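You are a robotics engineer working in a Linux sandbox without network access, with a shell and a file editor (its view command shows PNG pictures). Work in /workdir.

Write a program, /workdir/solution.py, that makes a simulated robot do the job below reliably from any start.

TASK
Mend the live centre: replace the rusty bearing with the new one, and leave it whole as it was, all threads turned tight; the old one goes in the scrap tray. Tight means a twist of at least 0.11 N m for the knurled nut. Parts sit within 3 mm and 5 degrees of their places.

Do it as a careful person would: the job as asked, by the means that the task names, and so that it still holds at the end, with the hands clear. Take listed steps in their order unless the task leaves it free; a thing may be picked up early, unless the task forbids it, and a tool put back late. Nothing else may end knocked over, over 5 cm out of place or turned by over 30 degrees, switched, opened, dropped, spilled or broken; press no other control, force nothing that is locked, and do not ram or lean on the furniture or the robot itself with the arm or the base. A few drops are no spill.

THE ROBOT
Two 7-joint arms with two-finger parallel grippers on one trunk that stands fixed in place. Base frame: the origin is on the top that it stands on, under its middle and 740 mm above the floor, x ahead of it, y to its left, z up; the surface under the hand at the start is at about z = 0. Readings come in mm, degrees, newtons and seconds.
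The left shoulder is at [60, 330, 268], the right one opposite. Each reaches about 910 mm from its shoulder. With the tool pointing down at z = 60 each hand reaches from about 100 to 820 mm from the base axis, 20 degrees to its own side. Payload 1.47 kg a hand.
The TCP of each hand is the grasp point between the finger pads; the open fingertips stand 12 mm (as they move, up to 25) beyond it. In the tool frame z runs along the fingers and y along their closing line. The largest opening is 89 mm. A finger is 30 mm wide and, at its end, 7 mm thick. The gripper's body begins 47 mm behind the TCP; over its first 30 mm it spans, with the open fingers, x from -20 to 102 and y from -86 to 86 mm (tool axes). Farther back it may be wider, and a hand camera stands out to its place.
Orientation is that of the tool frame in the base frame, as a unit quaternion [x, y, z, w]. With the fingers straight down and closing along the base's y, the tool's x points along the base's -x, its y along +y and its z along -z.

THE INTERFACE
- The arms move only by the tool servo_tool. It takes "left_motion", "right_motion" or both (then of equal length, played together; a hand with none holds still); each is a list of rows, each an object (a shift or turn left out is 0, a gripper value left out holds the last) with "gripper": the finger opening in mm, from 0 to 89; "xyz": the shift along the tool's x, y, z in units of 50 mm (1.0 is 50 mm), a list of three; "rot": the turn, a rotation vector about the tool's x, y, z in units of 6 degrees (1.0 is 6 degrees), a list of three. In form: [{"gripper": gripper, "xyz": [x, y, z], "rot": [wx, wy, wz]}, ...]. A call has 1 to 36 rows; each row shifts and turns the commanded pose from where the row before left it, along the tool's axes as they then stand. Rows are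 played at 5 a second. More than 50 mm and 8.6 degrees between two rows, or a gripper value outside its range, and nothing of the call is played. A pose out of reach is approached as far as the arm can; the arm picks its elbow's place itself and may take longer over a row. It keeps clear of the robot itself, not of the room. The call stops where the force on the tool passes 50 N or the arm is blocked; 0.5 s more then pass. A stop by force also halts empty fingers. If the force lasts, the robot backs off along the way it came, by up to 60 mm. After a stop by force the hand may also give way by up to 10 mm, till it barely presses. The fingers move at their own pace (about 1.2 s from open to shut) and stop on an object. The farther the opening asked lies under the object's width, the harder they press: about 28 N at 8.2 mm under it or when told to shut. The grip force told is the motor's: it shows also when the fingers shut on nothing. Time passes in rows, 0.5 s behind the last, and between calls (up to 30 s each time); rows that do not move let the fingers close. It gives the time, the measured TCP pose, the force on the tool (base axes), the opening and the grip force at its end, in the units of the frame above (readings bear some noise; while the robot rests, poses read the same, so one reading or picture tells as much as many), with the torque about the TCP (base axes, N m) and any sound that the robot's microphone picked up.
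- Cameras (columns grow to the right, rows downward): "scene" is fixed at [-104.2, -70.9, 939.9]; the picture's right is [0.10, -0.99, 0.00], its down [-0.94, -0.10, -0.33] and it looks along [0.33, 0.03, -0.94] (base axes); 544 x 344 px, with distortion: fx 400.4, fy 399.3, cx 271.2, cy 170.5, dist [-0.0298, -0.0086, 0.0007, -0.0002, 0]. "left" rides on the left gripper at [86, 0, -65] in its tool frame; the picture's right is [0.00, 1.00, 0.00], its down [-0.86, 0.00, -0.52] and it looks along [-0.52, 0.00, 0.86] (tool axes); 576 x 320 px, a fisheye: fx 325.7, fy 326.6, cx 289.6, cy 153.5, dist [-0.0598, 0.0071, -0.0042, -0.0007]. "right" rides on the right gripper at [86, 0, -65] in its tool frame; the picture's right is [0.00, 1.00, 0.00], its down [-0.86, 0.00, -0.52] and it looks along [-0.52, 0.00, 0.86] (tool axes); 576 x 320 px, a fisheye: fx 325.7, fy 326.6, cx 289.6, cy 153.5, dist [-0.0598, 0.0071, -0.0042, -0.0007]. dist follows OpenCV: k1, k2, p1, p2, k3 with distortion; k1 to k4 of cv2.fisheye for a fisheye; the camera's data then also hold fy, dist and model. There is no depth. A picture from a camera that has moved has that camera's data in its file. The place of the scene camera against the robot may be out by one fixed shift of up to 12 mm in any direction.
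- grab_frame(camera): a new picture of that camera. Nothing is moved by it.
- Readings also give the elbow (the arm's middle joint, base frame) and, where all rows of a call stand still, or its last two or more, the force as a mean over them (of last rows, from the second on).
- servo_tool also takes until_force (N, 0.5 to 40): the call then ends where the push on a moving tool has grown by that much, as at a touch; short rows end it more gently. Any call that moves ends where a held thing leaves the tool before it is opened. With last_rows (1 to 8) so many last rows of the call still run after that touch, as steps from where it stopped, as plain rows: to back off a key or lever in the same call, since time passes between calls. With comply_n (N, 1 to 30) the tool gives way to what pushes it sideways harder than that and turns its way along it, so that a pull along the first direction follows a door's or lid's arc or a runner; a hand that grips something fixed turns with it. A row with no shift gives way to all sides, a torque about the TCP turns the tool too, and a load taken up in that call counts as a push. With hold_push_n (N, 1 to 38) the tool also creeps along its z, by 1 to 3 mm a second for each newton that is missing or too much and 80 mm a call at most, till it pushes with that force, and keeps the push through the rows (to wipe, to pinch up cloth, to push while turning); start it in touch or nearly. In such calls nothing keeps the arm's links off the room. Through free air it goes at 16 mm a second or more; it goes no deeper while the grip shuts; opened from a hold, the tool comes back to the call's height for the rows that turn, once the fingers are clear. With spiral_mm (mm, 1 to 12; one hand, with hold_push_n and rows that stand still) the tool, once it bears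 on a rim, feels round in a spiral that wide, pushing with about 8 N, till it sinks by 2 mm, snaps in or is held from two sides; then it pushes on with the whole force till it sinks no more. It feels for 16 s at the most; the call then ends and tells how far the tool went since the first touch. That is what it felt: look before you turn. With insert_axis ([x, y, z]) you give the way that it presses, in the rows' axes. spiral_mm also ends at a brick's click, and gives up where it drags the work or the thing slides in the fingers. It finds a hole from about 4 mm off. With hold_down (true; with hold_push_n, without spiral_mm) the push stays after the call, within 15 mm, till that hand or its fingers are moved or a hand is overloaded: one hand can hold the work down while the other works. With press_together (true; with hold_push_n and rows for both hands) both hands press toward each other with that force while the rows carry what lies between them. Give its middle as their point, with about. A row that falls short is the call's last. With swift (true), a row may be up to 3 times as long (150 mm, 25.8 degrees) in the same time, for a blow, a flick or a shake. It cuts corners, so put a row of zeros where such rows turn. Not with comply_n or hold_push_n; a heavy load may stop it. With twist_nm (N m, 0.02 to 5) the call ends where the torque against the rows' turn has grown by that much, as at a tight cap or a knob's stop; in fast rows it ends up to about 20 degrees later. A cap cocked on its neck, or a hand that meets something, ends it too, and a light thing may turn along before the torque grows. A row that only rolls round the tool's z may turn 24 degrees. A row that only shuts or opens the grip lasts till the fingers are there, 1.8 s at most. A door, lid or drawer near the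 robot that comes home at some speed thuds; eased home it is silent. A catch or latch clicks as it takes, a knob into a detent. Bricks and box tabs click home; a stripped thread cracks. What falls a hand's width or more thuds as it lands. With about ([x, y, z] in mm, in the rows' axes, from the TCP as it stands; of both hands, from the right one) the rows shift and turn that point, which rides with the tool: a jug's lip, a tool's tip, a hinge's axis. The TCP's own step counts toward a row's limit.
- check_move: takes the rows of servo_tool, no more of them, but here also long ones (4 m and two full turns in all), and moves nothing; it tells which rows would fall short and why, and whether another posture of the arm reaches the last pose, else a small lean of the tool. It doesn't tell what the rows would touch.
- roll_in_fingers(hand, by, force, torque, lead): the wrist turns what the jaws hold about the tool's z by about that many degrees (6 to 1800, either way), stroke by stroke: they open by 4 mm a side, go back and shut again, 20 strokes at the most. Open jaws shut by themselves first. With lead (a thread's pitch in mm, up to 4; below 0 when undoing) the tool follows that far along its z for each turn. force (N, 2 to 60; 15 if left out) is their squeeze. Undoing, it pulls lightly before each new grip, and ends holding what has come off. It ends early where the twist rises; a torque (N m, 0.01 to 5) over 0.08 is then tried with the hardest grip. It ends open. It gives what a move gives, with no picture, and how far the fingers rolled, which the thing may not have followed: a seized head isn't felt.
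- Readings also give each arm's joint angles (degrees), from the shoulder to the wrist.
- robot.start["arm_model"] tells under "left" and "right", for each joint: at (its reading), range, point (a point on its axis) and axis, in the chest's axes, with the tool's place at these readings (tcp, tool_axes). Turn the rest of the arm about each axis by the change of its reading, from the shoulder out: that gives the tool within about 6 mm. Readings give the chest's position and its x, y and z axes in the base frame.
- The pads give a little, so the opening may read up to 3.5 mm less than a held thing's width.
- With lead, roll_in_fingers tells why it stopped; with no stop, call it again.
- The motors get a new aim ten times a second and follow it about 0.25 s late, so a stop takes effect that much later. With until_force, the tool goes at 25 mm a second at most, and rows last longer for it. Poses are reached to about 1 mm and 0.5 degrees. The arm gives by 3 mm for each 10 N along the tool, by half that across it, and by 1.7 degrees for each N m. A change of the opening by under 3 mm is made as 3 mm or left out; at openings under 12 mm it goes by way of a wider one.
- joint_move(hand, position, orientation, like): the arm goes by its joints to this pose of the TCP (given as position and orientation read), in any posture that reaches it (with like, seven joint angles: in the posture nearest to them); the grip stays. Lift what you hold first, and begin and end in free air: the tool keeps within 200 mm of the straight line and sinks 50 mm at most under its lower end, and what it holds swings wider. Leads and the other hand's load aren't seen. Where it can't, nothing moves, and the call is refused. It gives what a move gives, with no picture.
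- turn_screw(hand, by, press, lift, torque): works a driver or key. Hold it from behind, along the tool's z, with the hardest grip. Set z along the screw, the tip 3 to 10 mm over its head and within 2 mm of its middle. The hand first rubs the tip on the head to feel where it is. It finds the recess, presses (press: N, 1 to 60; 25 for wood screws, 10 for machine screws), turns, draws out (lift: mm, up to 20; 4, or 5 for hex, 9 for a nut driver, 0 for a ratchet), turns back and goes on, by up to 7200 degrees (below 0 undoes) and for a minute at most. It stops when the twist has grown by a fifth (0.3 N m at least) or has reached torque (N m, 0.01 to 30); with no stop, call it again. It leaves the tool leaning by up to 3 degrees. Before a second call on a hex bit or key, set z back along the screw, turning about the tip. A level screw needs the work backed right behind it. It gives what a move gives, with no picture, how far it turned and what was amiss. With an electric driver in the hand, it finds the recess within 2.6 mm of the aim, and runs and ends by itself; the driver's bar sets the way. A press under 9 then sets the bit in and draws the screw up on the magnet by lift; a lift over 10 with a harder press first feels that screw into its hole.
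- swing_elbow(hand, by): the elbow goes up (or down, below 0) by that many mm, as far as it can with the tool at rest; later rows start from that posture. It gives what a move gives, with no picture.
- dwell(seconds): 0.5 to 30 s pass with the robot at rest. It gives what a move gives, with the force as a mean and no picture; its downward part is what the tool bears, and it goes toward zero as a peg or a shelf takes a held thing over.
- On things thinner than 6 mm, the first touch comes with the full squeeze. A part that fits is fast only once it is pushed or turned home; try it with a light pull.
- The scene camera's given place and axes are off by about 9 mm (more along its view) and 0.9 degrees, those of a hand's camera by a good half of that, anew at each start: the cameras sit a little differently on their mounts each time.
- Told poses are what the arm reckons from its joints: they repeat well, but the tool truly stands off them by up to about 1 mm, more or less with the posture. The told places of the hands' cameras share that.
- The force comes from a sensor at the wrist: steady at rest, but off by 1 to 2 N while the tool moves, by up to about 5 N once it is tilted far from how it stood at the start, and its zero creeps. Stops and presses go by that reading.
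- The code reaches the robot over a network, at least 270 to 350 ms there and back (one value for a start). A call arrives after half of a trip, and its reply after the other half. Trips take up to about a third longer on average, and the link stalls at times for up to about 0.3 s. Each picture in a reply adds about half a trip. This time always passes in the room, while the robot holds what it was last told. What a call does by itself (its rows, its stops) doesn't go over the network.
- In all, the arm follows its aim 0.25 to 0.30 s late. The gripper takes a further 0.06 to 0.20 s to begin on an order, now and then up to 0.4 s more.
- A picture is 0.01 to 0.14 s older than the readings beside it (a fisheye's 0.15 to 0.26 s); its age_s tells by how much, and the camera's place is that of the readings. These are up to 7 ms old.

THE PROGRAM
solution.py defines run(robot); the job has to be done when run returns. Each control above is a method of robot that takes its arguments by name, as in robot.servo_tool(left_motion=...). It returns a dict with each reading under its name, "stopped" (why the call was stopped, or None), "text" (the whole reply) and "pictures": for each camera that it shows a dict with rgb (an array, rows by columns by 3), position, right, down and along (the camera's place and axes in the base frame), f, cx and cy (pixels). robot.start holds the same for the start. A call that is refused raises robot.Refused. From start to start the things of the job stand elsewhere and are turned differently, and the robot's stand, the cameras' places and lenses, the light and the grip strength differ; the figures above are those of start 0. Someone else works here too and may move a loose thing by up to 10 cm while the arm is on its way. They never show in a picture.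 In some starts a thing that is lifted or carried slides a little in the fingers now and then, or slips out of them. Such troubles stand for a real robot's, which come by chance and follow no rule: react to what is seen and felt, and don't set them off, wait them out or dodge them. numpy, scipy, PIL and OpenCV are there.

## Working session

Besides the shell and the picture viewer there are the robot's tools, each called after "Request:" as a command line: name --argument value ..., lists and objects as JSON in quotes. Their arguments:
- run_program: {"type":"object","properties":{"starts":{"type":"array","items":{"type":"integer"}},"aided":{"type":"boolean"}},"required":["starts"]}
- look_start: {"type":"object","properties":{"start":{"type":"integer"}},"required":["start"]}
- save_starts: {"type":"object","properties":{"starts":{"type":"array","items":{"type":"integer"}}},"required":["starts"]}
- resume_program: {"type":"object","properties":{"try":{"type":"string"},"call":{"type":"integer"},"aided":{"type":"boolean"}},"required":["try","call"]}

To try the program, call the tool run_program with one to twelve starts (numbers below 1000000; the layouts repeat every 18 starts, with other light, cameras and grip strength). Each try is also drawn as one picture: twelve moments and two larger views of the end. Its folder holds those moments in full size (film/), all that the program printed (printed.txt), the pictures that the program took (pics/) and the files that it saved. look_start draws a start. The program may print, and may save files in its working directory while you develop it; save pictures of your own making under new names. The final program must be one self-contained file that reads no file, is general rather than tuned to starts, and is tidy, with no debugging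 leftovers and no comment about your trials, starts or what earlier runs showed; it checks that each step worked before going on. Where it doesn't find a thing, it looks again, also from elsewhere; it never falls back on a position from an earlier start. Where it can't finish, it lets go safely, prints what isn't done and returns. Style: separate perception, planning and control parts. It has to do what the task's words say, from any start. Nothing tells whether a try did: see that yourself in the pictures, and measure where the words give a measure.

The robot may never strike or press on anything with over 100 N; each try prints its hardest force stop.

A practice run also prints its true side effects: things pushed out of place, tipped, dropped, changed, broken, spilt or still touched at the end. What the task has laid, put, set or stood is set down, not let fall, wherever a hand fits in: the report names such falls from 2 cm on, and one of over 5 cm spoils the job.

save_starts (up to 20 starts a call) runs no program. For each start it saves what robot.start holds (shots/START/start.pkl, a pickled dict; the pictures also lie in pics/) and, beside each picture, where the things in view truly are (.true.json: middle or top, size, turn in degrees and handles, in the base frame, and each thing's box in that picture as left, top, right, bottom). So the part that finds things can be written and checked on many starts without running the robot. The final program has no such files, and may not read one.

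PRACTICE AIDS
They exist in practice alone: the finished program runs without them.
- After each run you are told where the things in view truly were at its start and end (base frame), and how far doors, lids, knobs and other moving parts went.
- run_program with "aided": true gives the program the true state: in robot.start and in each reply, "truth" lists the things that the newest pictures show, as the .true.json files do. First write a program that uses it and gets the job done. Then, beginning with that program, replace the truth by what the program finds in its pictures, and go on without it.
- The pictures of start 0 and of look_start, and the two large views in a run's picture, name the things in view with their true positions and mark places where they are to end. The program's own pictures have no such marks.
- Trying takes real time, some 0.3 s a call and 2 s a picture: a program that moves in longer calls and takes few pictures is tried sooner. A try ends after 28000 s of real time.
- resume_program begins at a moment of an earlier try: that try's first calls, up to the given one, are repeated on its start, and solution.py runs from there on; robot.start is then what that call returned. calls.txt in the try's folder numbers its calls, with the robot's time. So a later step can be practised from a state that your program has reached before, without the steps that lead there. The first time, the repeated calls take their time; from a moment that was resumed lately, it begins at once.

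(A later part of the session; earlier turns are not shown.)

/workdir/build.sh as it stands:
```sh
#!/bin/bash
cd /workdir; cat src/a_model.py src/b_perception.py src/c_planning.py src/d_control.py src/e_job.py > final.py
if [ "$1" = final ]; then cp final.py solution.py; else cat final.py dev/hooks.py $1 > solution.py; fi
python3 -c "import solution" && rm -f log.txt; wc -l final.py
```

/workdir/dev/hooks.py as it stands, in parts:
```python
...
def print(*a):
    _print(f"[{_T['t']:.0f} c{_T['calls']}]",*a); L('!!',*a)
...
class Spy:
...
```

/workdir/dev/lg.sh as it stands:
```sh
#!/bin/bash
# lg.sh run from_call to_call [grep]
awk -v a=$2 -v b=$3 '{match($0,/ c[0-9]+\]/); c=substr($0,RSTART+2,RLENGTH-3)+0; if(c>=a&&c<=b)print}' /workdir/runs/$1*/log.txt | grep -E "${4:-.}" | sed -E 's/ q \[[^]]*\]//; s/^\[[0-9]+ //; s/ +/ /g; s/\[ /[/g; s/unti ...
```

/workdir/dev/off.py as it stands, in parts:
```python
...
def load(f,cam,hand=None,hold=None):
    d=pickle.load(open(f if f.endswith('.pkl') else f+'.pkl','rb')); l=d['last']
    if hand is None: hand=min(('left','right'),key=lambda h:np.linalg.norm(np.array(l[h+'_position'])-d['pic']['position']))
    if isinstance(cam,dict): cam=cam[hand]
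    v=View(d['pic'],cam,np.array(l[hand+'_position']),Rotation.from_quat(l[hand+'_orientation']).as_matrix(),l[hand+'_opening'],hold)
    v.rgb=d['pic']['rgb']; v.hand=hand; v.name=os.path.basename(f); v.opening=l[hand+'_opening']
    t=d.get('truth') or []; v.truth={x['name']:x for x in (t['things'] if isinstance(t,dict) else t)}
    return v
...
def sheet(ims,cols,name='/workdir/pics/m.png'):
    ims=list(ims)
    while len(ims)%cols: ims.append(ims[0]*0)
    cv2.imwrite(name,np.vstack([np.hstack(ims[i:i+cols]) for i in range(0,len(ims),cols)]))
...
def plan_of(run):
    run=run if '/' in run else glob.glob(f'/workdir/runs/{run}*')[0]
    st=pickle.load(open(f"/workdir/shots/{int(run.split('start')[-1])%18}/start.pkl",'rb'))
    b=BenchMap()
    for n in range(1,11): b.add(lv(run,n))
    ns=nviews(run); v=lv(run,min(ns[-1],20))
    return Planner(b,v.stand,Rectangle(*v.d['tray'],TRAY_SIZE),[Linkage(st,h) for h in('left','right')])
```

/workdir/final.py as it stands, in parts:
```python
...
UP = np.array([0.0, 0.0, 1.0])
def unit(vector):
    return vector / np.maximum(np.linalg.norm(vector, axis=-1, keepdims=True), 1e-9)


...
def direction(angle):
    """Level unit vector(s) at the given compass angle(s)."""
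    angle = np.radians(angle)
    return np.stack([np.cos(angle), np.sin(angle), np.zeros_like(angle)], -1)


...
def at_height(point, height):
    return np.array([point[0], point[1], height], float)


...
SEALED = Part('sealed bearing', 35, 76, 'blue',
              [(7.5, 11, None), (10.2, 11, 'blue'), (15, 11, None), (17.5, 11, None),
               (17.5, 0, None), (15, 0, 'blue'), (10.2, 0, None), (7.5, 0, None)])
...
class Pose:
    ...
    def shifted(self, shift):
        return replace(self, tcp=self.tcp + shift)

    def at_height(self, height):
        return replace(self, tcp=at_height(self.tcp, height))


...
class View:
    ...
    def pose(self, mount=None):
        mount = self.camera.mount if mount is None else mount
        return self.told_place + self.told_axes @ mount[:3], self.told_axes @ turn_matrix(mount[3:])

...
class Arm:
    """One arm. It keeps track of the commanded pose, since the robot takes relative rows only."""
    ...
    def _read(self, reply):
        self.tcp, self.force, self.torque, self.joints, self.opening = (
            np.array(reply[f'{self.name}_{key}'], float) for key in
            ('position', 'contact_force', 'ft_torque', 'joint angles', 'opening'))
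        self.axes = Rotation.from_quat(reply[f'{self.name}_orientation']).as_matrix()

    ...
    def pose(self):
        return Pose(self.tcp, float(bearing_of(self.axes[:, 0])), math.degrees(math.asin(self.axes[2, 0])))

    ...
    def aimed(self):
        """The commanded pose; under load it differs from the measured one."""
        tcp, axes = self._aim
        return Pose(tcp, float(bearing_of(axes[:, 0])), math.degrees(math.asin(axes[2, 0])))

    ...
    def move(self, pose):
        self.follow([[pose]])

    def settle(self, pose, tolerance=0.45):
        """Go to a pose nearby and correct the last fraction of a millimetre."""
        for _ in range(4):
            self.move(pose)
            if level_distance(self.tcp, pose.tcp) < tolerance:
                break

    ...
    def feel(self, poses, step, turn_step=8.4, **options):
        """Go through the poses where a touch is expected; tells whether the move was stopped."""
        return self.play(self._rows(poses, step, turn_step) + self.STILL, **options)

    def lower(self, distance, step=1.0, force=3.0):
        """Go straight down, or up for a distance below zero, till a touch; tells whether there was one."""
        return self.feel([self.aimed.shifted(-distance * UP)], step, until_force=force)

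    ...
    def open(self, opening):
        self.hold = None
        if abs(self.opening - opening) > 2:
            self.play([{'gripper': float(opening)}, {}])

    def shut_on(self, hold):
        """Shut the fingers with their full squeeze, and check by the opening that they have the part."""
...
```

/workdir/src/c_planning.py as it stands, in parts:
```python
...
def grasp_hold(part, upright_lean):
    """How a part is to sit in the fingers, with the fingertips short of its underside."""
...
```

```bash
cd /workdir && dev/lg.sh 018_start6 0 413 'thread_on|fit the' | head -12; c=$(dev/lg.sh 018_start6 0 413 'thread_on right 76|thread_on left 76' | sed -E 's/^c([0-9]+).*/\1/'); dev/lg.sh 018_start6 $((c-1)) $((c+3)); sed -n "$((c-1)),$((c+4))p" runs/018_start6/calls.txt | cut -c1-150; cat > dev/t10.py <<'EOF'
exec(open('/workdir/dev/off.py').read())
ims=[]
for run in sys.argv[1:]:
    p=plan_of(run); im=np.dstack([p.bench.mat*120,(p.clutter>0)*140,(p.wall>0)*110]).astype(np.uint8)
    for c in p.columns+[p.stand.middle,p.tray.middle]: cv2.circle(im,tuple(((c[:2]-p.bench.CORNER)/4)[::-1].astype(int)),3,(255,255,255),-1)
    ims.append(im[::-1,::-1].copy())
sheet(ims,2)
EOF
python3 dev/t10.py 018_start2 018_start6 018_start11 018_start0
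```

```text
c220] > attempt fit the new bearing .
c250] > thread_on left 50
c255] > attempt fit the brass sleeve .
c270] > thread_on left 62
c275] > attempt fit the sealed bearing .
c293] > thread_on left 76
c297] > attempt fit the steel cone .
c312] > thread_on left 51
c332] > thread_on left 108.70
c292] l 3 [226. -160.6 142.5] h-71 l0.4 F [1.1 0.4 -0.5] Tz -0.02 op 34.0 
c293] l 3 [225.4 -159.9 143.3] h-71 l-0.0 F [1. 0.4 -0.5] Tz -0.02 op 34.0 
c293] > thread_on left 76
c294] l 32 {'uf': 5} [225.8 -160.2 102.5] h-71 l-0.0 F [0.6 0.8 0.7] Tz -0.02 op 34.0 STOP30 force on the to 
c295] l 2 [225.8 -160.2 102.4] h-71 l-0.0 F [0.8 0.6 0.1] Tz -0.02 op 51.1 
c296] l 4 [224.9 -159.7 143.2] h-71 l0.1 F [0.8 0.7 0. ] Tz -0.02 op 51.1 
292 718.7 s servo_tool
293 720.2 s servo_tool
294 727.2 s servo_tool
295 729.0 s servo_tool
296 730.9 s servo_tool
297 731.2 s grab_frame
```

View /workdir/pics/m.png

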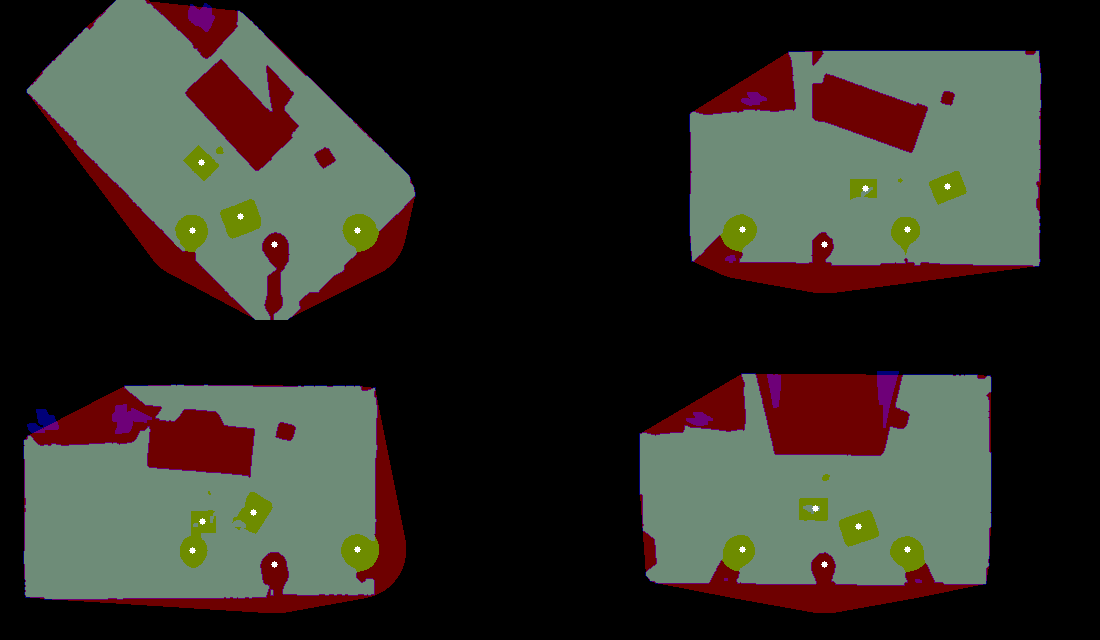

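```bash
cd /workdir && cat > dev/x1.py <<'EOF'
def run(robot):
    st=pickle.load(open('/workdir/shots/6/start.pkl','rb')) if os.path.exists('/workdir/shots/6/start.pkl') else None
    class J: plan=None
    _T['job']=J
    global Linkage
    Linkage=lambda *a:None
    r=Spy(robot); arm=Arm(r,'left'); part=SEALED; hold=grasp_hold(part,0.); arm.hold=hold
    home=arm.pose; seatz=102.4
    def truth():
        rep=robot.grab_frame(camera='left'); t=rep['truth']; t=t['things'] if isinstance(t,dict) else t
        return [(x['centre'],x['tilt']) for x in t if x['name']==part.name]
    def reset():
        arm.feel([home.at_height(arm.aimed.tcp[2]+1)],1)
        arm.lower(arm.aimed.tcp[2]-seatz+1,step=3,force=10); arm.open(46); arm.move(home.at_height(seatz+.5)); arm.shut_on(hold); arm.lower(arm.aimed.tcp[2]-home.tcp[2],step=4,force=20)
    arm.lower(45,step=1.5,force=5); home=replace(home,tcp=at_height(arm.tcp,home.tcp[2])); reset()
    def cue():
        zero=arm.force
        for k in range(8):
            if not arm.lower(arm.tcp[2]-112,step=1.25,force=3): return k
            arm.feel([arm.aimed.shifted(-1.2*UP)],1); f=(arm.force-zero); s=np.linalg.norm(f[:2]); print('     f',f)
            if s<.6: return 'flat'
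            arm.feel([arm.aimed.shifted(unit(f*(1,1,0))*.8).at_height(arm.tcp[2]+.6)],1)
        return 'many'
    def comply():
        return arm.feel([arm.aimed.at_height(112)],1.25,until_force=5,comply_n=1)
    def spiral():
        arm.lower(arm.tcp[2]-118,step=1.25,force=3)
        if arm.tcp[2]<119: return 'free'
        rep=r.servo_tool(left_motion=[{},{}],hold_push_n=4,spiral_mm=4); arm._read(rep); arm._aim=arm.tcp,arm.axes; return rep['text'].split('\n')[-3:]
    for f in (cue,comply,spiral):
        for d,a in ((1.3,0),(1.3,180),(2,0),(2,90),(2,180),(2.8,0),(2.8,270)):
            try:
                arm.settle(home.shifted(d*direction(home.heading+a)))
                res=f(); print(f.__name__,d,a,'->',res,'z',arm.tcp[2].round(1),'off',(arm.tcp-home.tcp)[:2],'F',arm.force,'l',round(arm.pose.lean,1),truth())
                reset()
            except Exception as e: print(f.__name__,d,a,'EXC',e); return
EOF
./build.sh dev/x1.py
```

```text
1848 final.py
```

Request:
resume_program --try "018_start6" --call 293 --aided true

```text
start 6: the program ran to its end; ended at 1301 s after 262 calls; force stops 0; side effects: centre bearing is still touched; picture: runs/019_start6/film.png
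truly, at the start (base frame, mm): new bearing middle [257.0, -306.0, 6.0], turned -106.0 degrees; steel cone middle [225.0, -160.0, 74.0], turned -90.0 degrees; knurled nut middle [225.0, -160.0, 107.0], turned -90.0 degrees; centre scrap top [235.0, -494.0, 4.0], turned -68.0 degrees; bearing box middle [580.0, -490.0, 11.0], turned -104.0 degrees; leaflet middle [519.0, -186.0, 133.0], turned -109.0 degrees; scrap tray middle [235.0, -494.0, 14.0], turned -68.0 degrees
truly, at the end (base frame, mm): new bearing middle [225.0, -160.0, 56.0], turned -107.0 degrees; brass sleeve middle [225.0, -160.0, 69.0], turned -89.0 degrees; sealed bearing middle [226.0, -160.0, 139.0], turned -87.0 degrees; steel cone middle [334.0, -41.0, 24.0], turned -69.0 degrees; knurled nut middle [225.0, -28.0, 8.0], turned -58.0 degrees; rusty bearing middle [226.0, -495.0, 10.0], turned -168.0 degrees; centre scrap top [235.0, -494.0, 4.0], turned -68.0 degrees; leaflet middle [519.0, -186.0, 133.0], turned -109.0 degrees; scrap tray middle [235.0, -494.0, 14.0], turned -68.0 degrees
truly, parts that move: tool box lid turns from 0 (shut) to 105 (open) degrees: -0 at the start, -0 to -0 on the way, -0 at the end
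43 c53]      f [-0.9 -0.9  2.2]
[848 c56]      f [-2.1 -1.1  2.6]
[854 c59]      f [-0.8  0.8  2.7]
[859 c61] cue 2 90 -> 3 z 112.0 off [-0.2 -0.3] F [ 1.5  0.2 -0.7] l -0.2 [([225.0, -160.0, 91.0], 0)]
[882 c71]      f [ 0.7 -4.1 -0.5]
[887 c73] cue 2 180 -> 1 z 111.4 off [-0.4  0.3] F [ 1.8 -0.2 -0.2] l 0.4 [([225.0, -160.0, 90.0], 0)]
[912 c85]      f [-1.2  3.1  3.4]
[917 c88]      f [ 0.1  0.6 -0.1]
[923 c91]      f [-0.2  0.4  3. ]
[923 c91] cue 2.8 0 -> flat z 125.0 off [ 1.1 -1.1] F [1.1 0.9 2.5] l -0.1 [([227.0, -162.0, 104.0], 0)]
[949 c103]      f [ 0.1 -0.2  2.9]
[949 c103] cue 2.8 270 -> flat z 125.4 off [-2.1 -1.7] F [1.7 0.1 2.5] l 0.2 [([223.0, -162.0, 104.0], 0)]
[971 c111] comply 1.3 0 -> True z 122.2 off [ 0.3 -1. ] F [ 1.8  0.  -0.6] l -0.1 [([225.0, -161.0, 102.0], 13)]
[994 c120] comply 1.3 180 -> False z 112.9 off [-0.6  1.5] F [ 1.5  0.2 -0.3] l -0.2 [([225.0, -160.0, 108.0], 11)]
[1016 c128] comply 2 0 -> False z 112.4 off [ 0.  -1.6] F [1.3 1.  0. ] l -0.3 [([226.0, -162.0, 106.0], 11)]
[1043 c139] comply 2 90 -> False z 112.8 off [2.5 0.7] F [ 1.5  0.1 -0.1] l -0.3 [([228.0, -160.0, 108.0], 10)]
[1065 c147] comply 2 180 -> False z 113.8 off [-0.7  2.2] F [ 1.6  0.1 -0.3] l -0.3 [([225.0, -158.0, 109.0], 10)]
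[1087 c155] comply 2.8 0 -> False z 113.9 off [ 0.7 -2.2] F [1.5 0.6 0. ] l -0.3 [([226.0, -162.0, 108.0], 10)]
[1108 c163] comply 2.8 270 -> False z 113.6 off [-2.6 -0.4] F [ 1.8  0.3 -0.1] l -0.1 [([223.0, -162.0, 108.0], 9)]
[1134 c174] spiral 1.3 0 -> free z 117.5 off [ 0.5 -1.7] F [ 1.4  0.1 -0.3] l -0.1 [([226.0, -163.0, 114.0], 13)]
[1160 c185] spiral 1.3 180 -> free z 117.6 off [-0.7  0.8] F [ 1.6 -0.1 -0.1] l -0.2 [([225.0, -159.0, 114.0], 13)]
[1187 c196] spiral 2 0 -> free z 117.7 off [ 0.8 -1.8] F [ 1.4 -0.2 -0.1] l 0.1 [([226.0, -163.0, 113.0], 12)]
[1208 c204] spiral 2 90 -> free z 118.2 off [1.4 0.9] F [ 1.4 -0.2 -0.2] l -0.1 [([227.0, -160.0, 114.0], 12)]
[1234 c215] spiral 2 180 -> free z 117.9 off [-1.   1.9] F [ 1.3 -0.3  0. ] l 0.0 [([225.0, -159.0, 113.0], 12)]
[1261 c224] spiral 2.8 0 -> ['chest position: [0.3, 0.1, 268.0]', 'chest axes: [[1.0, 0.0, 0.0], [0.0, 1.0, 0.0], [0.0, 0.0, 1.0]]', 'stopped in row 2 (left hand): it sank and bears again, or is held from two sides; the commanded pose is now the measured one'] z 104.9 off [0. 0.] F [ 2.1 -1.2 -0.6] l 0.1 [([225.0, -161.0, 101.0], 11)]
[1286 c235] spiral 2.8 270 -> free z 117.8 off [-2.8 -0.9] F [ 1.7 -0.4  0. ] l 0.3 [([223.0, -161.0, 112.0], 10)]
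```

```bash
cd /workdir && ls && wc -l src/*.py && cat build.sh && cat src/a_model.py
```

```text
build.sh
dev
final.py
pics
runs
shots
solution.py
src
start0
  218 src/a_model.py
  452 src/b_perception.py
  324 src/c_planning.py
  169 src/d_control.py
  685 src/e_job.py
 1848 total
#!/bin/bash
cd /workdir; cat src/a_model.py src/b_perception.py src/c_planning.py src/d_control.py src/e_job.py > final.py
if [ "$1" = final ]; then cp final.py solution.py; else cat final.py dev/hooks.py $1 > solution.py; fi
python3 -c "import solution" && rm -f log.txt; wc -l final.py
"""Mend the live centre: strip it, scrap the rusty bearing, rebuild it with the new one.

The file has five parts: the model of the things, perception, planning, control and the job.
Lengths are in mm, angles in degrees, forces in N and torques in N m.
"""
import math
from dataclasses import dataclass, replace

import cv2
import numpy as np
from scipy.optimize import least_squares
from scipy.spatial.transform import Rotation

# ======================================================================================
# Model: the things of the job and the hand
# ======================================================================================

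UP = np.array([0.0, 0.0, 1.0])


def unit(vector):
    return vector / np.maximum(np.linalg.norm(vector, axis=-1, keepdims=True), 1e-9)


def wrap(angle):
    return (angle + 180) % 360 - 180


def direction(angle):
    """Level unit vector(s) at the given compass angle(s)."""
    angle = np.radians(angle)
    return np.stack([np.cos(angle), np.sin(angle), np.zeros_like(angle)], -1)


def bearing_of(vector):
    """Compass angle(s) of the given vector(s)."""
    return np.degrees(np.arctan2(vector[..., 1], vector[..., 0]))


def at_height(point, height):
    return np.array([point[0], point[1], height], float)


def level_distance(a, b):
    return np.linalg.norm((np.asarray(a)[..., :2] - np.asarray(b)[..., :2]), axis=-1)


def turn_matrix(rotation_vector):
    return cv2.Rodrigues(np.radians(np.asarray(rotation_vector, float)))[0]


def axes_along(axis):
    """The shortest turn that takes the vertical to the given axis."""
    hinge = np.cross(UP, axis)
    hinge = unit(hinge) if np.linalg.norm(hinge) > 1e-6 else np.array([1.0, 0.0, 0.0])
    return turn_matrix(hinge * math.degrees(math.acos(np.clip(axis[2], -1, 1))))


@dataclass(frozen=True)
class Place:
    """Where a round part is: its middle and the direction of its axis."""
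    middle: np.ndarray
    axis: np.ndarray

    @property
    def tilt(self):
        return math.degrees(math.acos(np.clip(self.axis[2], -1, 1)))


@dataclass(frozen=True)
class Outline:
    """Points on the sharp rims of a body, each with its tangent and the normals of the two faces
    that meet there. A point is 'sure' to show while a face with a telling colour is in view."""
    points: np.ndarray
    tangents: np.ndarray
    normals: np.ndarray
    sure: np.ndarray

    @staticmethod
    def of_profile(profile, count=24):
        """From the corners (radius, height, colour of the next face) of a turned body, top first."""
        radial = direction(np.arange(count) * 360 / count)
        faces = [(unit((a[1] - b[1]) * radial + (b[0] - a[0]) * UP), a[2] is not None)
                 for a, b in zip(profile, profile[1:])]
        rims = []
        for index, (radius, height, _) in enumerate(profile):
            meeting = faces[max(index - 1, 0)], faces[min(index, len(faces) - 1)]
            rims.append(Outline(radius * radial + height * UP, np.cross(UP, radial),
                                np.stack([face[0] for face in meeting], 1),
                                np.tile([face[1] for face in meeting], (count, 1))))
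        return Outline.join([rim for rim, corner in zip(rims, profile) if corner[0] > 0])

    @staticmethod
    def join(outlines):
        return Outline(*(np.concatenate(arrays) for arrays in
                         zip(*((o.points, o.tangents, o.normals, o.sure) for o in outlines))))

    def moved(self, shift, axes=np.eye(3)):
        return Outline(self.points @ axes.T + shift, self.tangents @ axes.T, self.normals @ axes.T, self.sure)

    def only(self, keep):
        return Outline(self.points[keep], self.tangents[keep], self.normals[keep], self.sure[keep])


class Part:
    """A round part of the live centre. Its own frame lies in its middle, z along its axis."""

    def __init__(self, name, width, seat, colour, profile, tips=2.0, reversible=True):
        self.name, self.width, self.seat, self.colour = name, width, seat, colour
        self.tips = tips  # how far above its underside the fingertips end
        self.reversible = reversible
        self.radius = width / 2
        self.height = profile[0][1]
        self.profile = [(radius, height - self.height / 2, face) for radius, height, face in profile]
        self.outline = Outline.of_profile(self.profile)
        radial = direction(np.arange(12) * 30.0)
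        faces = [(a, b) for a, b in zip(self.profile, self.profile[1:]) if a[2]]
        self.skin = np.concatenate([(a[0] + b[0]) / 2 * radial + (a[1] + b[1]) / 2 * UP for a, b in faces])
        self.skin_normals = np.concatenate([unit((a[1] - b[1]) * radial + (b[0] - a[0]) * UP) for a, b in faces])

    def depth(self, axis):
        """How far its lowest point lies under its middle when its axis points this way."""
        side = math.sqrt(max(0.0, 1 - axis[2] ** 2))
        return max(radius * side - height * axis[2] for radius, height, _ in self.profile)

    def seated(self, spindle):
        return Place(at_height(spindle, self.seat + self.height / 2), UP)


def ring_profile(bore, radius, height, face, wall):
    return [(bore, height, face), (radius, height, wall), (radius, 0, face), (bore, 0, None)]


NEW = Part('new bearing', 32, 50, 'steel', ring_profile(7.8, 15.8, 12, 'steel', None))
RUSTY = Part('rusty bearing', 32, 50, 'rust', ring_profile(7.8, 15.7, 12, 'rust', 'rust'))
SLEEVE = Part('brass sleeve', 24, 62, 'brass', ring_profile(7.8, 11.9, 14, 'brass', 'brass'))
SEALED = Part('sealed bearing', 35, 76, 'blue',
              [(7.5, 11, None), (10.2, 11, 'blue'), (15, 11, None), (17.5, 11, None),
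               (17.5, 0, None), (15, 0, 'blue'), (10.2, 0, None), (7.5, 0, None)])
CONE = Part('steel cone', 57, 51, 'steel',
            [(7.8, 47, 'steel'), (17.6, 47, None), (28.5, 27.7, None), (28.5, 0, 'steel'), (18, 0, None)],
            tips=4.0, reversible=False)
NUT = Part('knurled nut', 27, 99, 'black', ring_profile(5.8, 13.1, 16, 'black', 'black'), tips=2.5)

# The fixed stand: plate, bolts, flange, collar and shaft. Solids are (radius, bottom, top).
PLATE_SIZE, PLATE_TOP = (124, 96), 10
BOLTS, BOLT_RADIUS, BOLT_TOP = (50, 36), 5.5, 14
STAND_SOLIDS = [(32, 10, 14), (22, 14, 50), (7.5, 50, 98), (5, 98, 111.5)]
SHOULDER_TOP, TIP_TOP = 98, 111.5
THREAD_PITCH, THREAD_LENGTH = 1.5, 10
TRAY_SIZE, TRAY_FLOOR, TRAY_TOP = (140, 100), 4, 28

FULL_OPENING = 89
FINGER_HALF_WIDTH = 15
CAMERA_OFFSET = 86


def finger_reach(opening):
    """How far the fingertips stand beyond the TCP: the fingers ride on swinging links."""
    return math.sqrt(55 ** 2 - (35.465 - (FULL_OPENING - opening) / 2) ** 2) - 30.04


def tool_axes(heading, lean=0.0):
    """Axes of a hand that points down with its camera toward `heading`. It leans about its closing
    line, the camera's side rising for a lean above zero."""
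    level = direction(np.asarray(heading, float))
    cos, sin = (f(np.radians(lean))[..., None] for f in (np.cos, np.sin))
    x, z = cos * level + sin * UP, sin * level - cos * UP
    return np.stack([x, np.cross(z, x), z], -1)


@dataclass(frozen=True)
class Pose:
    """A pose of the hand with its closing line level."""
    tcp: np.ndarray
    heading: float
    lean: float = 0.0

    @property
    def axes(self):
        return tool_axes(self.heading, self.lean)

    def shifted(self, shift):
        return replace(self, tcp=self.tcp + shift)

    def at_height(self, height):
        return replace(self, tcp=at_height(self.tcp, height))


@dataclass(frozen=True)
class Hold:
    """A part in the fingers. `place` is where it is in the tool frame, `sight` where the camera sees it."""
    part: Part
    place: Place
    sight: Place = None

    @property
    def upright_lean(self):
        """The lean of the hand at which the part stands upright."""
        return math.degrees(math.atan2(self.place.axis[0], -self.place.axis[2]))

    def pose_for(self, middle, heading, lean):
        """The pose of the hand that puts the middle of the part at the given point."""
        return Pose(middle - tool_axes(heading, lean) @ self.place.middle, heading, lean)


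@dataclass(frozen=True)
class Rectangle:
    middle: np.ndarray
    angle: float
    size: tuple

    def distance(self, points):
        """Level distance from its border, below zero inside."""
        offset = np.asarray(points)[..., :2] - self.middle[:2]
        sides = direction(np.array([self.angle, self.angle + 90.0]))[:, :2]
        excess = np.abs(offset @ sides.T) - np.array(self.size) / 2
        return np.linalg.norm(np.maximum(excess, 0), axis=-1) + np.minimum(excess.max(-1), 0)
```

```bash
cd /workdir && cat src/c_planning.py
```

```text
# ======================================================================================
# Planning: where the hands can go, and by which way
# ======================================================================================

HEADINGS = np.arange(0.0, 360, 10)
MAX_TWIST = 135         # of the hand against its arm; the last joint ends not far beyond
LEAN_RANGE = (-20, 60)  # beyond it the camera or the wrist comes down on the bench
CLUTTER_TOP = 275       # the things on the bench are lower than this
COLUMN_RADIUS = 68      # the robot keeps this far from the axis of its columns


class Linkage:
    """The geometry of one arm."""
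    FLANGE, WRIST_OFFSET, WRIST_RANGE = 247, 76, (135, 632)

    def __init__(self, start, name):
        model = start['arm_model'][name]
        chest, axes = np.array(start['chest position']), np.array(start['chest axes'])
        self.rest = np.array(model['at'])
        self.points, self.hinges = np.array(model['point']) @ axes + chest, unit(np.array(model['axis']) @ axes)
        self.tcp = np.array(model['tcp']) @ axes + chest
        self.tool = Rotation.from_matrix((np.array(model['tool_axes']) @ axes).T).as_matrix()
        self.shoulder = self.points[1]
        self.inward = self.hinges[0][2]  # the compass sense in which the first joint counts

    def forward(self, joints):
        tcp, axes = self.tcp, self.tool
        for point, hinge, angle in reversed(list(zip(self.points, self.hinges, joints - self.rest))):
            turn = turn_matrix(hinge * angle)
            tcp, axes = point + turn @ (tcp - point), turn @ axes
        return tcp, axes

    def twist(self, tcp, heading):
        return wrap(heading - bearing_of(tcp - self.shoulder))

    def slack(self, tcps, axes):
        """How far the wrist is from the ends of its reach; below zero out of reach."""
        along = axes[..., 2]
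        flange = tcps - self.FLANGE * along - self.shoulder
        wrist = flange - self.WRIST_OFFSET * unit(flange - along * (flange * along).sum(-1, keepdims=True))
        distance = np.linalg.norm(wrist, axis=-1)
        return np.minimum(distance - self.WRIST_RANGE[0], self.WRIST_RANGE[1] - distance)

    def slack_above(self, point, height):
        return self.slack(np.asarray(point) * (1, 1, 0) + height * UP, tool_axes(0.0))

    def sweep(self, start, goal, count=12):
        """Poses from start to goal that go round the arm's own column and keep its twist in range."""
        def polar(pose):
            offset = pose.tcp - self.shoulder
            return np.array([np.hypot(*offset[:2]), bearing_of(offset), offset[2], self.twist(pose.tcp, pose.heading), pose.lean])

        return [Pose(self.shoulder + radius * direction(angle) + height * UP, angle + twist, lean)
                for radius, angle, height, twist, lean in np.linspace(polar(start), polar(goal), count + 1)[1:]]

    def working_posture(self, swing):
        """Joint angles with the hand high and pointing down, the arm swung inward by this much."""
        return np.array([swing, -6, 0, 93, 0, 93, 0.0])

    def parked_posture(self, swing):
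        """The same, but with the bulge of the shoulder turned away from the bench."""
        first = min(swing + 160, 105)
        return np.array([first, -6, swing - first, 84, 0, 96 + 6 * math.cos(math.radians(swing - first)), 0])


def hand_discs(opening):
    """Discs (x, y, z, radius in the tool frame) that cover fingers, body, wrist and camera."""
    tip, half = finger_reach(opening), opening / 2
    finger = [(-10, 4, tip, 5), (0, 4, tip, 5), (10, 4, tip, 5), (-7, 8, tip - 18, 9), (7, 8, tip - 18, 9),
              (0, 14, tip - 40, 18), (0, 22, -40, 22)]
    return np.array([(x, side * (half + y), z, radius) for side in (-1, 1) for x, y, z, radius in finger] +
                    [(0, 0, -47, 22), (0, 0, -80, 45), (0, 0, -100, 58), (0, 0, -200, 60),
                     (CAMERA_OFFSET, 0, -47, 26), (65, 0, -90, 30)])


def approach_opening(part):
    return part.width + 16


def grasp_hold(part, upright_lean):
    """How a part is to sit in the fingers, with the fingertips short of its underside."""
    up = tool_axes(0.0, upright_lean).T @ UP
    tip = np.array([0, 0, finger_reach(part.width)])
    if abs(upright_lean) > 30:
        return Hold(part, Place(tip - (0, 0, 0.6 * part.radius), up))
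    corner = tip - np.sign(up[0]) * np.array([FINGER_HALF_WIDTH, 0, 0])
    contact = tip + (corner - tip) * min(0.35, abs(upright_lean) / 30)
    return Hold(part, Place(contact + up * (part.height / 2 - part.tips - (contact - corner) @ up), up))


class Planner:
    """Knows what stands where, and picks poses, places and routes that keep clear of it."""

    def __init__(self, bench, stand, tray, linkages):
        self.bench, self.stand, self.tray = bench, stand, tray
        self.columns = [linkage.shoulder for linkage in linkages] + [np.zeros(3)]
        self.stack = [RUSTY, SLEEVE, SEALED, CONE, NUT]
        self.loose = {}    # part -> its place on the bench
        self.blocked = []  # points where something unseen was felt
        known = (stand.plate.distance(bench.cells) < 25) | (tray.distance(bench.cells) < 25)
        for linkage in linkages:
            known |= level_distance(bench.cells, linkage.shoulder) < COLUMN_RADIUS + 25
        _, labels, stats, _ = cv2.connectedComponentsWithStats((bench.mat | known).astype(np.uint8))
        free = labels == 1 + np.argmax(stats[1:, cv2.CC_STAT_AREA])
        _, labels, stats, _ = cv2.connectedComponentsWithStats((~free).astype(np.uint8))
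        free |= (stats[:, cv2.CC_STAT_AREA] * bench.CELL ** 2 < 1500)[labels]
        self.clutter = cv2.distanceTransform(free.astype(np.uint8), cv2.DIST_L2, 5) * bench.CELL - bench.CELL
        self.rim = cv2.convexHull(bench.cells[free].astype(np.float32))
        airy = free | np.any([level_distance(bench.cells, column) < 200 for column in self.columns], 0)
        airy = cv2.fillConvexPoly(np.zeros(bench.SHAPE, np.uint8), cv2.convexHull(cv2.findNonZero(airy.astype(np.uint8))), 1)
        self.wall = cv2.distanceTransform(airy, cv2.DIST_L2, 5) * bench.CELL - bench.CELL

    # ---- free room

    def obstacles(self, without=(), stand=True):
        """(distance function, top) for everything that is in the way."""
        def cylinder(middle, radius):
            return lambda points: level_distance(points, middle) - radius

        found = [(lambda points: self.bench.lookup(self.clutter, points), CLUTTER_TOP),
                 (lambda points: self.bench.lookup(self.wall, points), math.inf),
                 (lambda points: np.abs(self.tray.distance(points) + 1.5) - 1.5, TRAY_TOP)]
        found += [(cylinder(column, COLUMN_RADIUS), math.inf) for column in self.columns]
        found += [(cylinder(place.middle, part.radius + 3 * (place.tilt > 10)), place.middle[2] + part.depth(-place.axis))
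                  for part, place in self.loose.items() if part not in without]
        found += [(cylinder(point, 15), 15) for point in self.blocked]
        if stand:
            found += [(self.stand.plate.distance, PLATE_TOP)]
            found += [(cylinder(self.stand.middle, radius), top) for radius, _, top in STAND_SOLIDS]
            found += [(cylinder(self.stand.middle, part.radius), part.seat + part.height) for part in self.stack]
        return found

    def clearance(self, tcps, axes, opening, hold=None, headroom=1.0, **which):
        """The least level distance between the hand and anything that reaches up to it."""
        discs = hand_discs(opening)
        centres = tcps[..., None, :] + np.einsum('...ij,dj->...di', axes, discs[:, :3])
        radii = discs[:, 3]
        bottoms = centres[..., 2] - radii * np.abs(axes[..., 2, 0])[..., None]
        if hold:
            middle = (tcps + axes @ hold.place.middle)[..., None, :]
            centres, radii = np.concatenate([centres, middle], -2), np.append(radii, hold.part.radius)
            bottoms = np.concatenate([bottoms, middle[..., 2] - hold.part.depth(unit(hold.place.axis * (1, 1, -1)))], -1)
        return np.min([np.where(bottoms < top + headroom, distance(centres) - radii, 500).min(-1)
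                       for distance, top in self.obstacles(**which)], 0)

    def floors(self, near=np.zeros(2), within=math.inf):
        """The levels that a loose part may lie on, each with a test for the points that belong to it."""
        def on_mat(points):
            return ((self.bench.lookup(self.clutter, points) > 0) & (self.stand.plate.distance(points) > -8)
                    & np.all([level_distance(points, column) > 60 for column in self.columns[:2]], 0))

        def on_plate(points):
            return (self.stand.plate.distance(points) < 4) & (level_distance(points, self.stand.middle) > 25)

        levels = (0, on_mat), (TRAY_FLOOR, lambda points: self.tray.distance(points) < 0), (PLATE_TOP, on_plate)
        return [(height, lambda points, test=test: test(points) & (level_distance(points, near) < within)) for height, test in levels]

    def over_bench(self, point, margin):
        return cv2.pointPolygonTest(self.rim, (float(point[0]), float(point[1])), True) > margin

    # ---- poses

    def costs(self, linkage, now, tcps, headings, leans, opening, **which):
        """What each pose costs: tight room and a twisted or stretched arm weigh most. Out of reach is infinite."""
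        axes = tool_axes(headings, np.broadcast_to(leans, np.shape(headings)))
        room, slack = self.clearance(tcps, axes, opening, **which), linkage.slack(tcps, axes)
        twist = linkage.twist(tcps, headings)
        cost = (2 * np.maximum(16 - room, 0) + 20 * np.maximum(2 - room, 0) + 0.5 * np.maximum(25 - slack, 0)
                + 0.3 * np.maximum(np.abs(twist) - 95, 0) + 0.05 * np.abs(twist - linkage.twist(now.tcp, now.heading)))
        return np.where((slack > 0) & (np.abs(twist) <= MAX_TWIST) & (room > -25), cost, math.inf)

    @staticmethod
    def ranked(poses, costs, count=5):
        """The cheapest poses that differ from each other."""
        chosen = []
        for index in np.argsort(costs)[:min(600, np.isfinite(costs).sum())]:
            pose = poses(index)
            if all(abs(wrap(pose.heading - other.heading)) > 15 or abs(pose.lean - other.lean) > 8
                   or level_distance(pose.tcp, other.tcp) > 45 for other in chosen):
                chosen.append(pose)
                if len(chosen) == count:
                    break
        return chosen

    def viewpoints(self, linkage, now, target, height, heading=None, opening=FULL_OPENING):
        """Poses from which the camera has the target well in view, best first."""
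        options = grid(around(200, 25), around(200, 25), HEADINGS[::2])
        offsets, headings = options * (1, 1, 0), options[:, 2]
        tcps = at_height(target, height) + offsets
        ahead = ((offsets * direction(headings)).sum(-1) + CAMERA_OFFSET) / (height + 65)
        aside = np.abs((offsets * direction(headings + 90)).sum(-1)) / (height + 65)
        cost = self.costs(linkage, now, tcps, headings, 0.0, opening) + 20 * aside + 25 * np.abs(ahead - 0.42)
        if heading is not None:
            cost += 0.4 * np.abs(wrap(headings - heading))
        cost[(ahead < 0.18) | (ahead > 0.9) | (aside > 0.6)] = math.inf
        return self.ranked(lambda i: Pose(tcps[i], headings[i]), cost)

    def grasps(self, linkage, now, part, place, lean):
        """Poses that take a loose part across its width, best first. An upright part is taken at the given
        lean if there is room, any other so that leaning the hand brings it as near upright as it goes."""
        leans = np.arange(LEAN_RANGE[0], 41.0, 10)
        headings = HEADINGS if place.tilt < 8 or place.tilt > 165 else bearing_of(place.axis) + np.array([0, 180.0])
        poses, extra = [], []
        for heading, own in grid(headings, np.union1d(leans, [lean])):
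            pose = self.grasp_pose(part, place, heading, own)
            upright = self.hold_from(part, place, pose).upright_lean
            left_over = abs(wrap(upright - np.clip(upright, *LEAN_RANGE)))
            poses.append(pose)
            extra.append(1.5 * min(abs(upright - lean), 25) + left_over + 0.5 * abs(own - lean) * (place.tilt < 8))
        tcps, headings, leans = (np.array([getattr(pose, key) for pose in poses]) for key in ('tcp', 'heading', 'lean'))
        cost = self.costs(linkage, now, tcps, headings, leans, approach_opening(part), without=[part]) + extra
        return self.ranked(poses.__getitem__, cost)

    @staticmethod
    def grasp_pose(part, place, heading, lean):
        if place.tilt < 8:
            return grasp_hold(part, lean).pose_for(place.middle, heading, lean)
        pose = grasp_hold(part, 90).pose_for(place.middle, heading, lean)
        lowest = (pose.tcp + pose.axes @ (0, 0, finger_reach(part.width)))[2] - FINGER_HALF_WIDTH * abs(pose.axes[2, 0])
        return pose.shifted(UP * max(0.0, place.middle[2] - part.depth(place.axis) + 2 - lowest))

    @staticmethod
    def hold_from(part, place, pose):
        """How the part will sit in the fingers when they shut on it at this pose."""
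        axis = unit(place.axis @ pose.axes * (1, 0, 1))
        if part.reversible and not -65 < math.degrees(math.atan2(axis[0], -axis[2])) <= 115:
            axis = -axis
        return Hold(part, Place((place.middle - pose.tcp) @ pose.axes * (1, 0, 1), axis))

    def layings(self, linkage, now, hold, spots, spot_costs):
        """Poses that set the held part down on one of the spots (points on a floor), best first."""
        lean = float(np.clip(hold.upright_lean, *LEAN_RANGE))
        best = np.argsort(spot_costs)[:min(250, np.isfinite(spot_costs).sum())]
        index, headings = grid(best, HEADINGS).T
        index = index.astype(int)
        axes = tool_axes(headings, np.full_like(headings, lean))
        tcps = spots[index] + hold.part.depth(tool_axes(0.0, lean) @ hold.place.axis) * UP - axes @ hold.place.middle
        cost = self.costs(linkage, now, tcps, headings, lean, approach_opening(hold.part), without=[hold.part]) + spot_costs[index]
        cost += 0.01 * abs(lean) * np.abs(linkage.twist(tcps, headings)) * (abs(lean) > 25)
        return self.ranked(lambda i: Pose(tcps[i], headings[i], lean), cost)

    def free_layings(self, linkage, now, hold, takers, near):
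        """The same for roomy spots on the mat, near a point and well in reach of all the takers."""
        spots = at_height(near, 0) + grid(around(480, 12), around(480, 12), [0])
        room = np.min([distance(spots) for distance, _ in self.obstacles(without=[hold.part])], 0) - hold.part.radius
        slack = np.min([taker.slack_above(spots, height) for taker in [linkage, *takers] for height in (25, 110)], 0)
        cost = 0.12 * level_distance(spots, near) + 0.8 * np.maximum(55 - room, 0) + 0.4 * np.maximum(50 - slack, 0)
        cost += 0.2 * np.maximum(130 - self.bench.lookup(self.clutter, spots), 0)
        cost += 0.2 * np.maximum(210 - np.min([level_distance(spots, column) for column in self.columns], 0), 0)
        if abs(hold.upright_lean) > 25:
            cost += 0.3 * np.maximum(430 - level_distance(spots, linkage.shoulder), 0) + 0.3 * np.maximum(120 - room, 0)
        cost[(room < 22) | (slack < 8) | (self.tray.distance(spots) < 0)] = math.inf
        return self.layings(linkage, now, hold, spots, cost)

    def tray_layings(self, linkage, now, hold):
        spots = at_height(self.tray.middle, TRAY_FLOOR) + grid(around(60, 6), around(60, 6), [0])
        room = -self.tray.distance(spots) - hold.part.radius
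        return self.layings(linkage, now, hold, spots, np.where(room > 14, 0.3 * level_distance(spots, self.tray.middle), math.inf))

    def spindle_window(self, linkage, part, lean, margin=3):
        """The widest run of headings at which the hand can work on this part of the stack."""
        headings = bearing_of(self.stand.middle - linkage.shoulder) + np.arange(-110.0, 111, 5)
        axes = tool_axes(headings, np.full_like(headings, lean))
        low = part.seated(self.stand.middle).middle - axes @ grasp_hold(part, lean).place.middle
        high = low + (TIP_TOP + 12 - part.seat) * UP
        good = np.all([(self.clearance(tcps, axes, part.width + 10, stand=False) > margin) & (linkage.slack(tcps, axes) > 0)
                       for tcps in (low, high)], 0)
        runs = [run for run in np.split(np.arange(len(good)), np.nonzero(np.diff(good))[0] + 1) if good[run[0]]]
        return headings[max(runs, key=len, default=[])]

    def working_lean(self, linkage):
        """The least lean at which the hand has room at the spindle; None if it has none."""
        for lean in (0.0, -10.0, -15.0, -20.0, 10.0):
            if len(self.spindle_window(linkage, NUT, lean)) >= 13 and len(self.spindle_window(linkage, CONE, lean)) >= 3:
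                return lean
        return None

    def spindle_poses(self, linkage, now, hold, bottom):
        """Poses that hold the part upright on the spindle's axis with its underside at this height."""
        window = self.spindle_window(linkage, hold.part, hold.upright_lean, margin=0)
        middle = at_height(self.stand.middle, bottom + hold.part.height / 2)
        poses = [hold.pose_for(middle, heading, hold.upright_lean) for heading in window]
        if not poses:
            return []
        cost = self.costs(linkage, now, np.array([pose.tcp for pose in poses]), window, hold.upright_lean,
                          approach_opening(hold.part), stand=False)
        return self.ranked(poses.__getitem__, cost + 0.06 * np.abs(window - window.mean()))

    # ---- routes

    def routes(self, linkage, start, goal, opening, hold=None):
        """Ways from one pose to another, clear and low ones first: up, round by a via point, and down."""
        def room_along(poses):
            tcps, axes = np.array([pose.tcp for pose in poses]), np.array([pose.axes for pose in poses])
            return self.clearance(tcps, axes, opening, hold, headroom=6), linkage.slack(tcps, axes)

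        needed = min(10.0, room_along([start, goal])[0].min() - 1)
        lowest = min(start.tcp[2], goal.tcp[2])
        heights = {max(start.tcp[2], goal.tcp[2])} | {h for h in (110, 160, 220, 310) if h > lowest}
        middle = linkage.sweep(start, goal, 2)[0]
        turns = [linkage.twist(pose.tcp, pose.heading) for pose in (start, goal)]
        detours = [np.zeros(3)] + [size * direction(angle) for size in (70, 150) for angle in np.arange(0.0, 360, 45)]
        options = sorted(((height, detour, share) for height in heights for detour in detours for share in (0.5, 0, 1)),
                         key=lambda option: abs(option[0] - max(start.tcp[2], goal.tcp[2])) + np.linalg.norm(option[1]) + 40 * (option[2] != 0.5))
        tight = []
        for height, detour, share in options:
            tcp = at_height(middle.tcp + detour, height)
            via = Pose(tcp, bearing_of(tcp - linkage.shoulder) + np.interp(share, (0, 1), turns), np.interp(share, (0, 1), (start.lean, goal.lean)))
            first, last = (pose.at_height(max(height, pose.tcp[2])) for pose in (start, goal))
            legs = [[first], linkage.sweep(first, via, 6) + linkage.sweep(via, last, 6), [goal]]
            room, slack = room_along(linkage.sweep(start, first, 3) + legs[1] + linkage.sweep(last, goal, 3))
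            if slack.min() > -8 and room.min() >= needed:
                yield legs
            elif slack.min() > -8 and room.min() > min(needed, 0.0) - 4:
                tight.append((room.min(), legs))
        yield from (legs for _, legs in sorted(tight, key=lambda entry: -entry[0]))

    def parking_swing(self, linkage, swing):
        """How far outward the arm can swing from where it is while its hand stays over the bench."""
        while swing > -85 and self.over_bench(linkage.shoulder + 540 * direction(linkage.inward * (swing - 5)), 25):
            swing -= 5
        return swing
```

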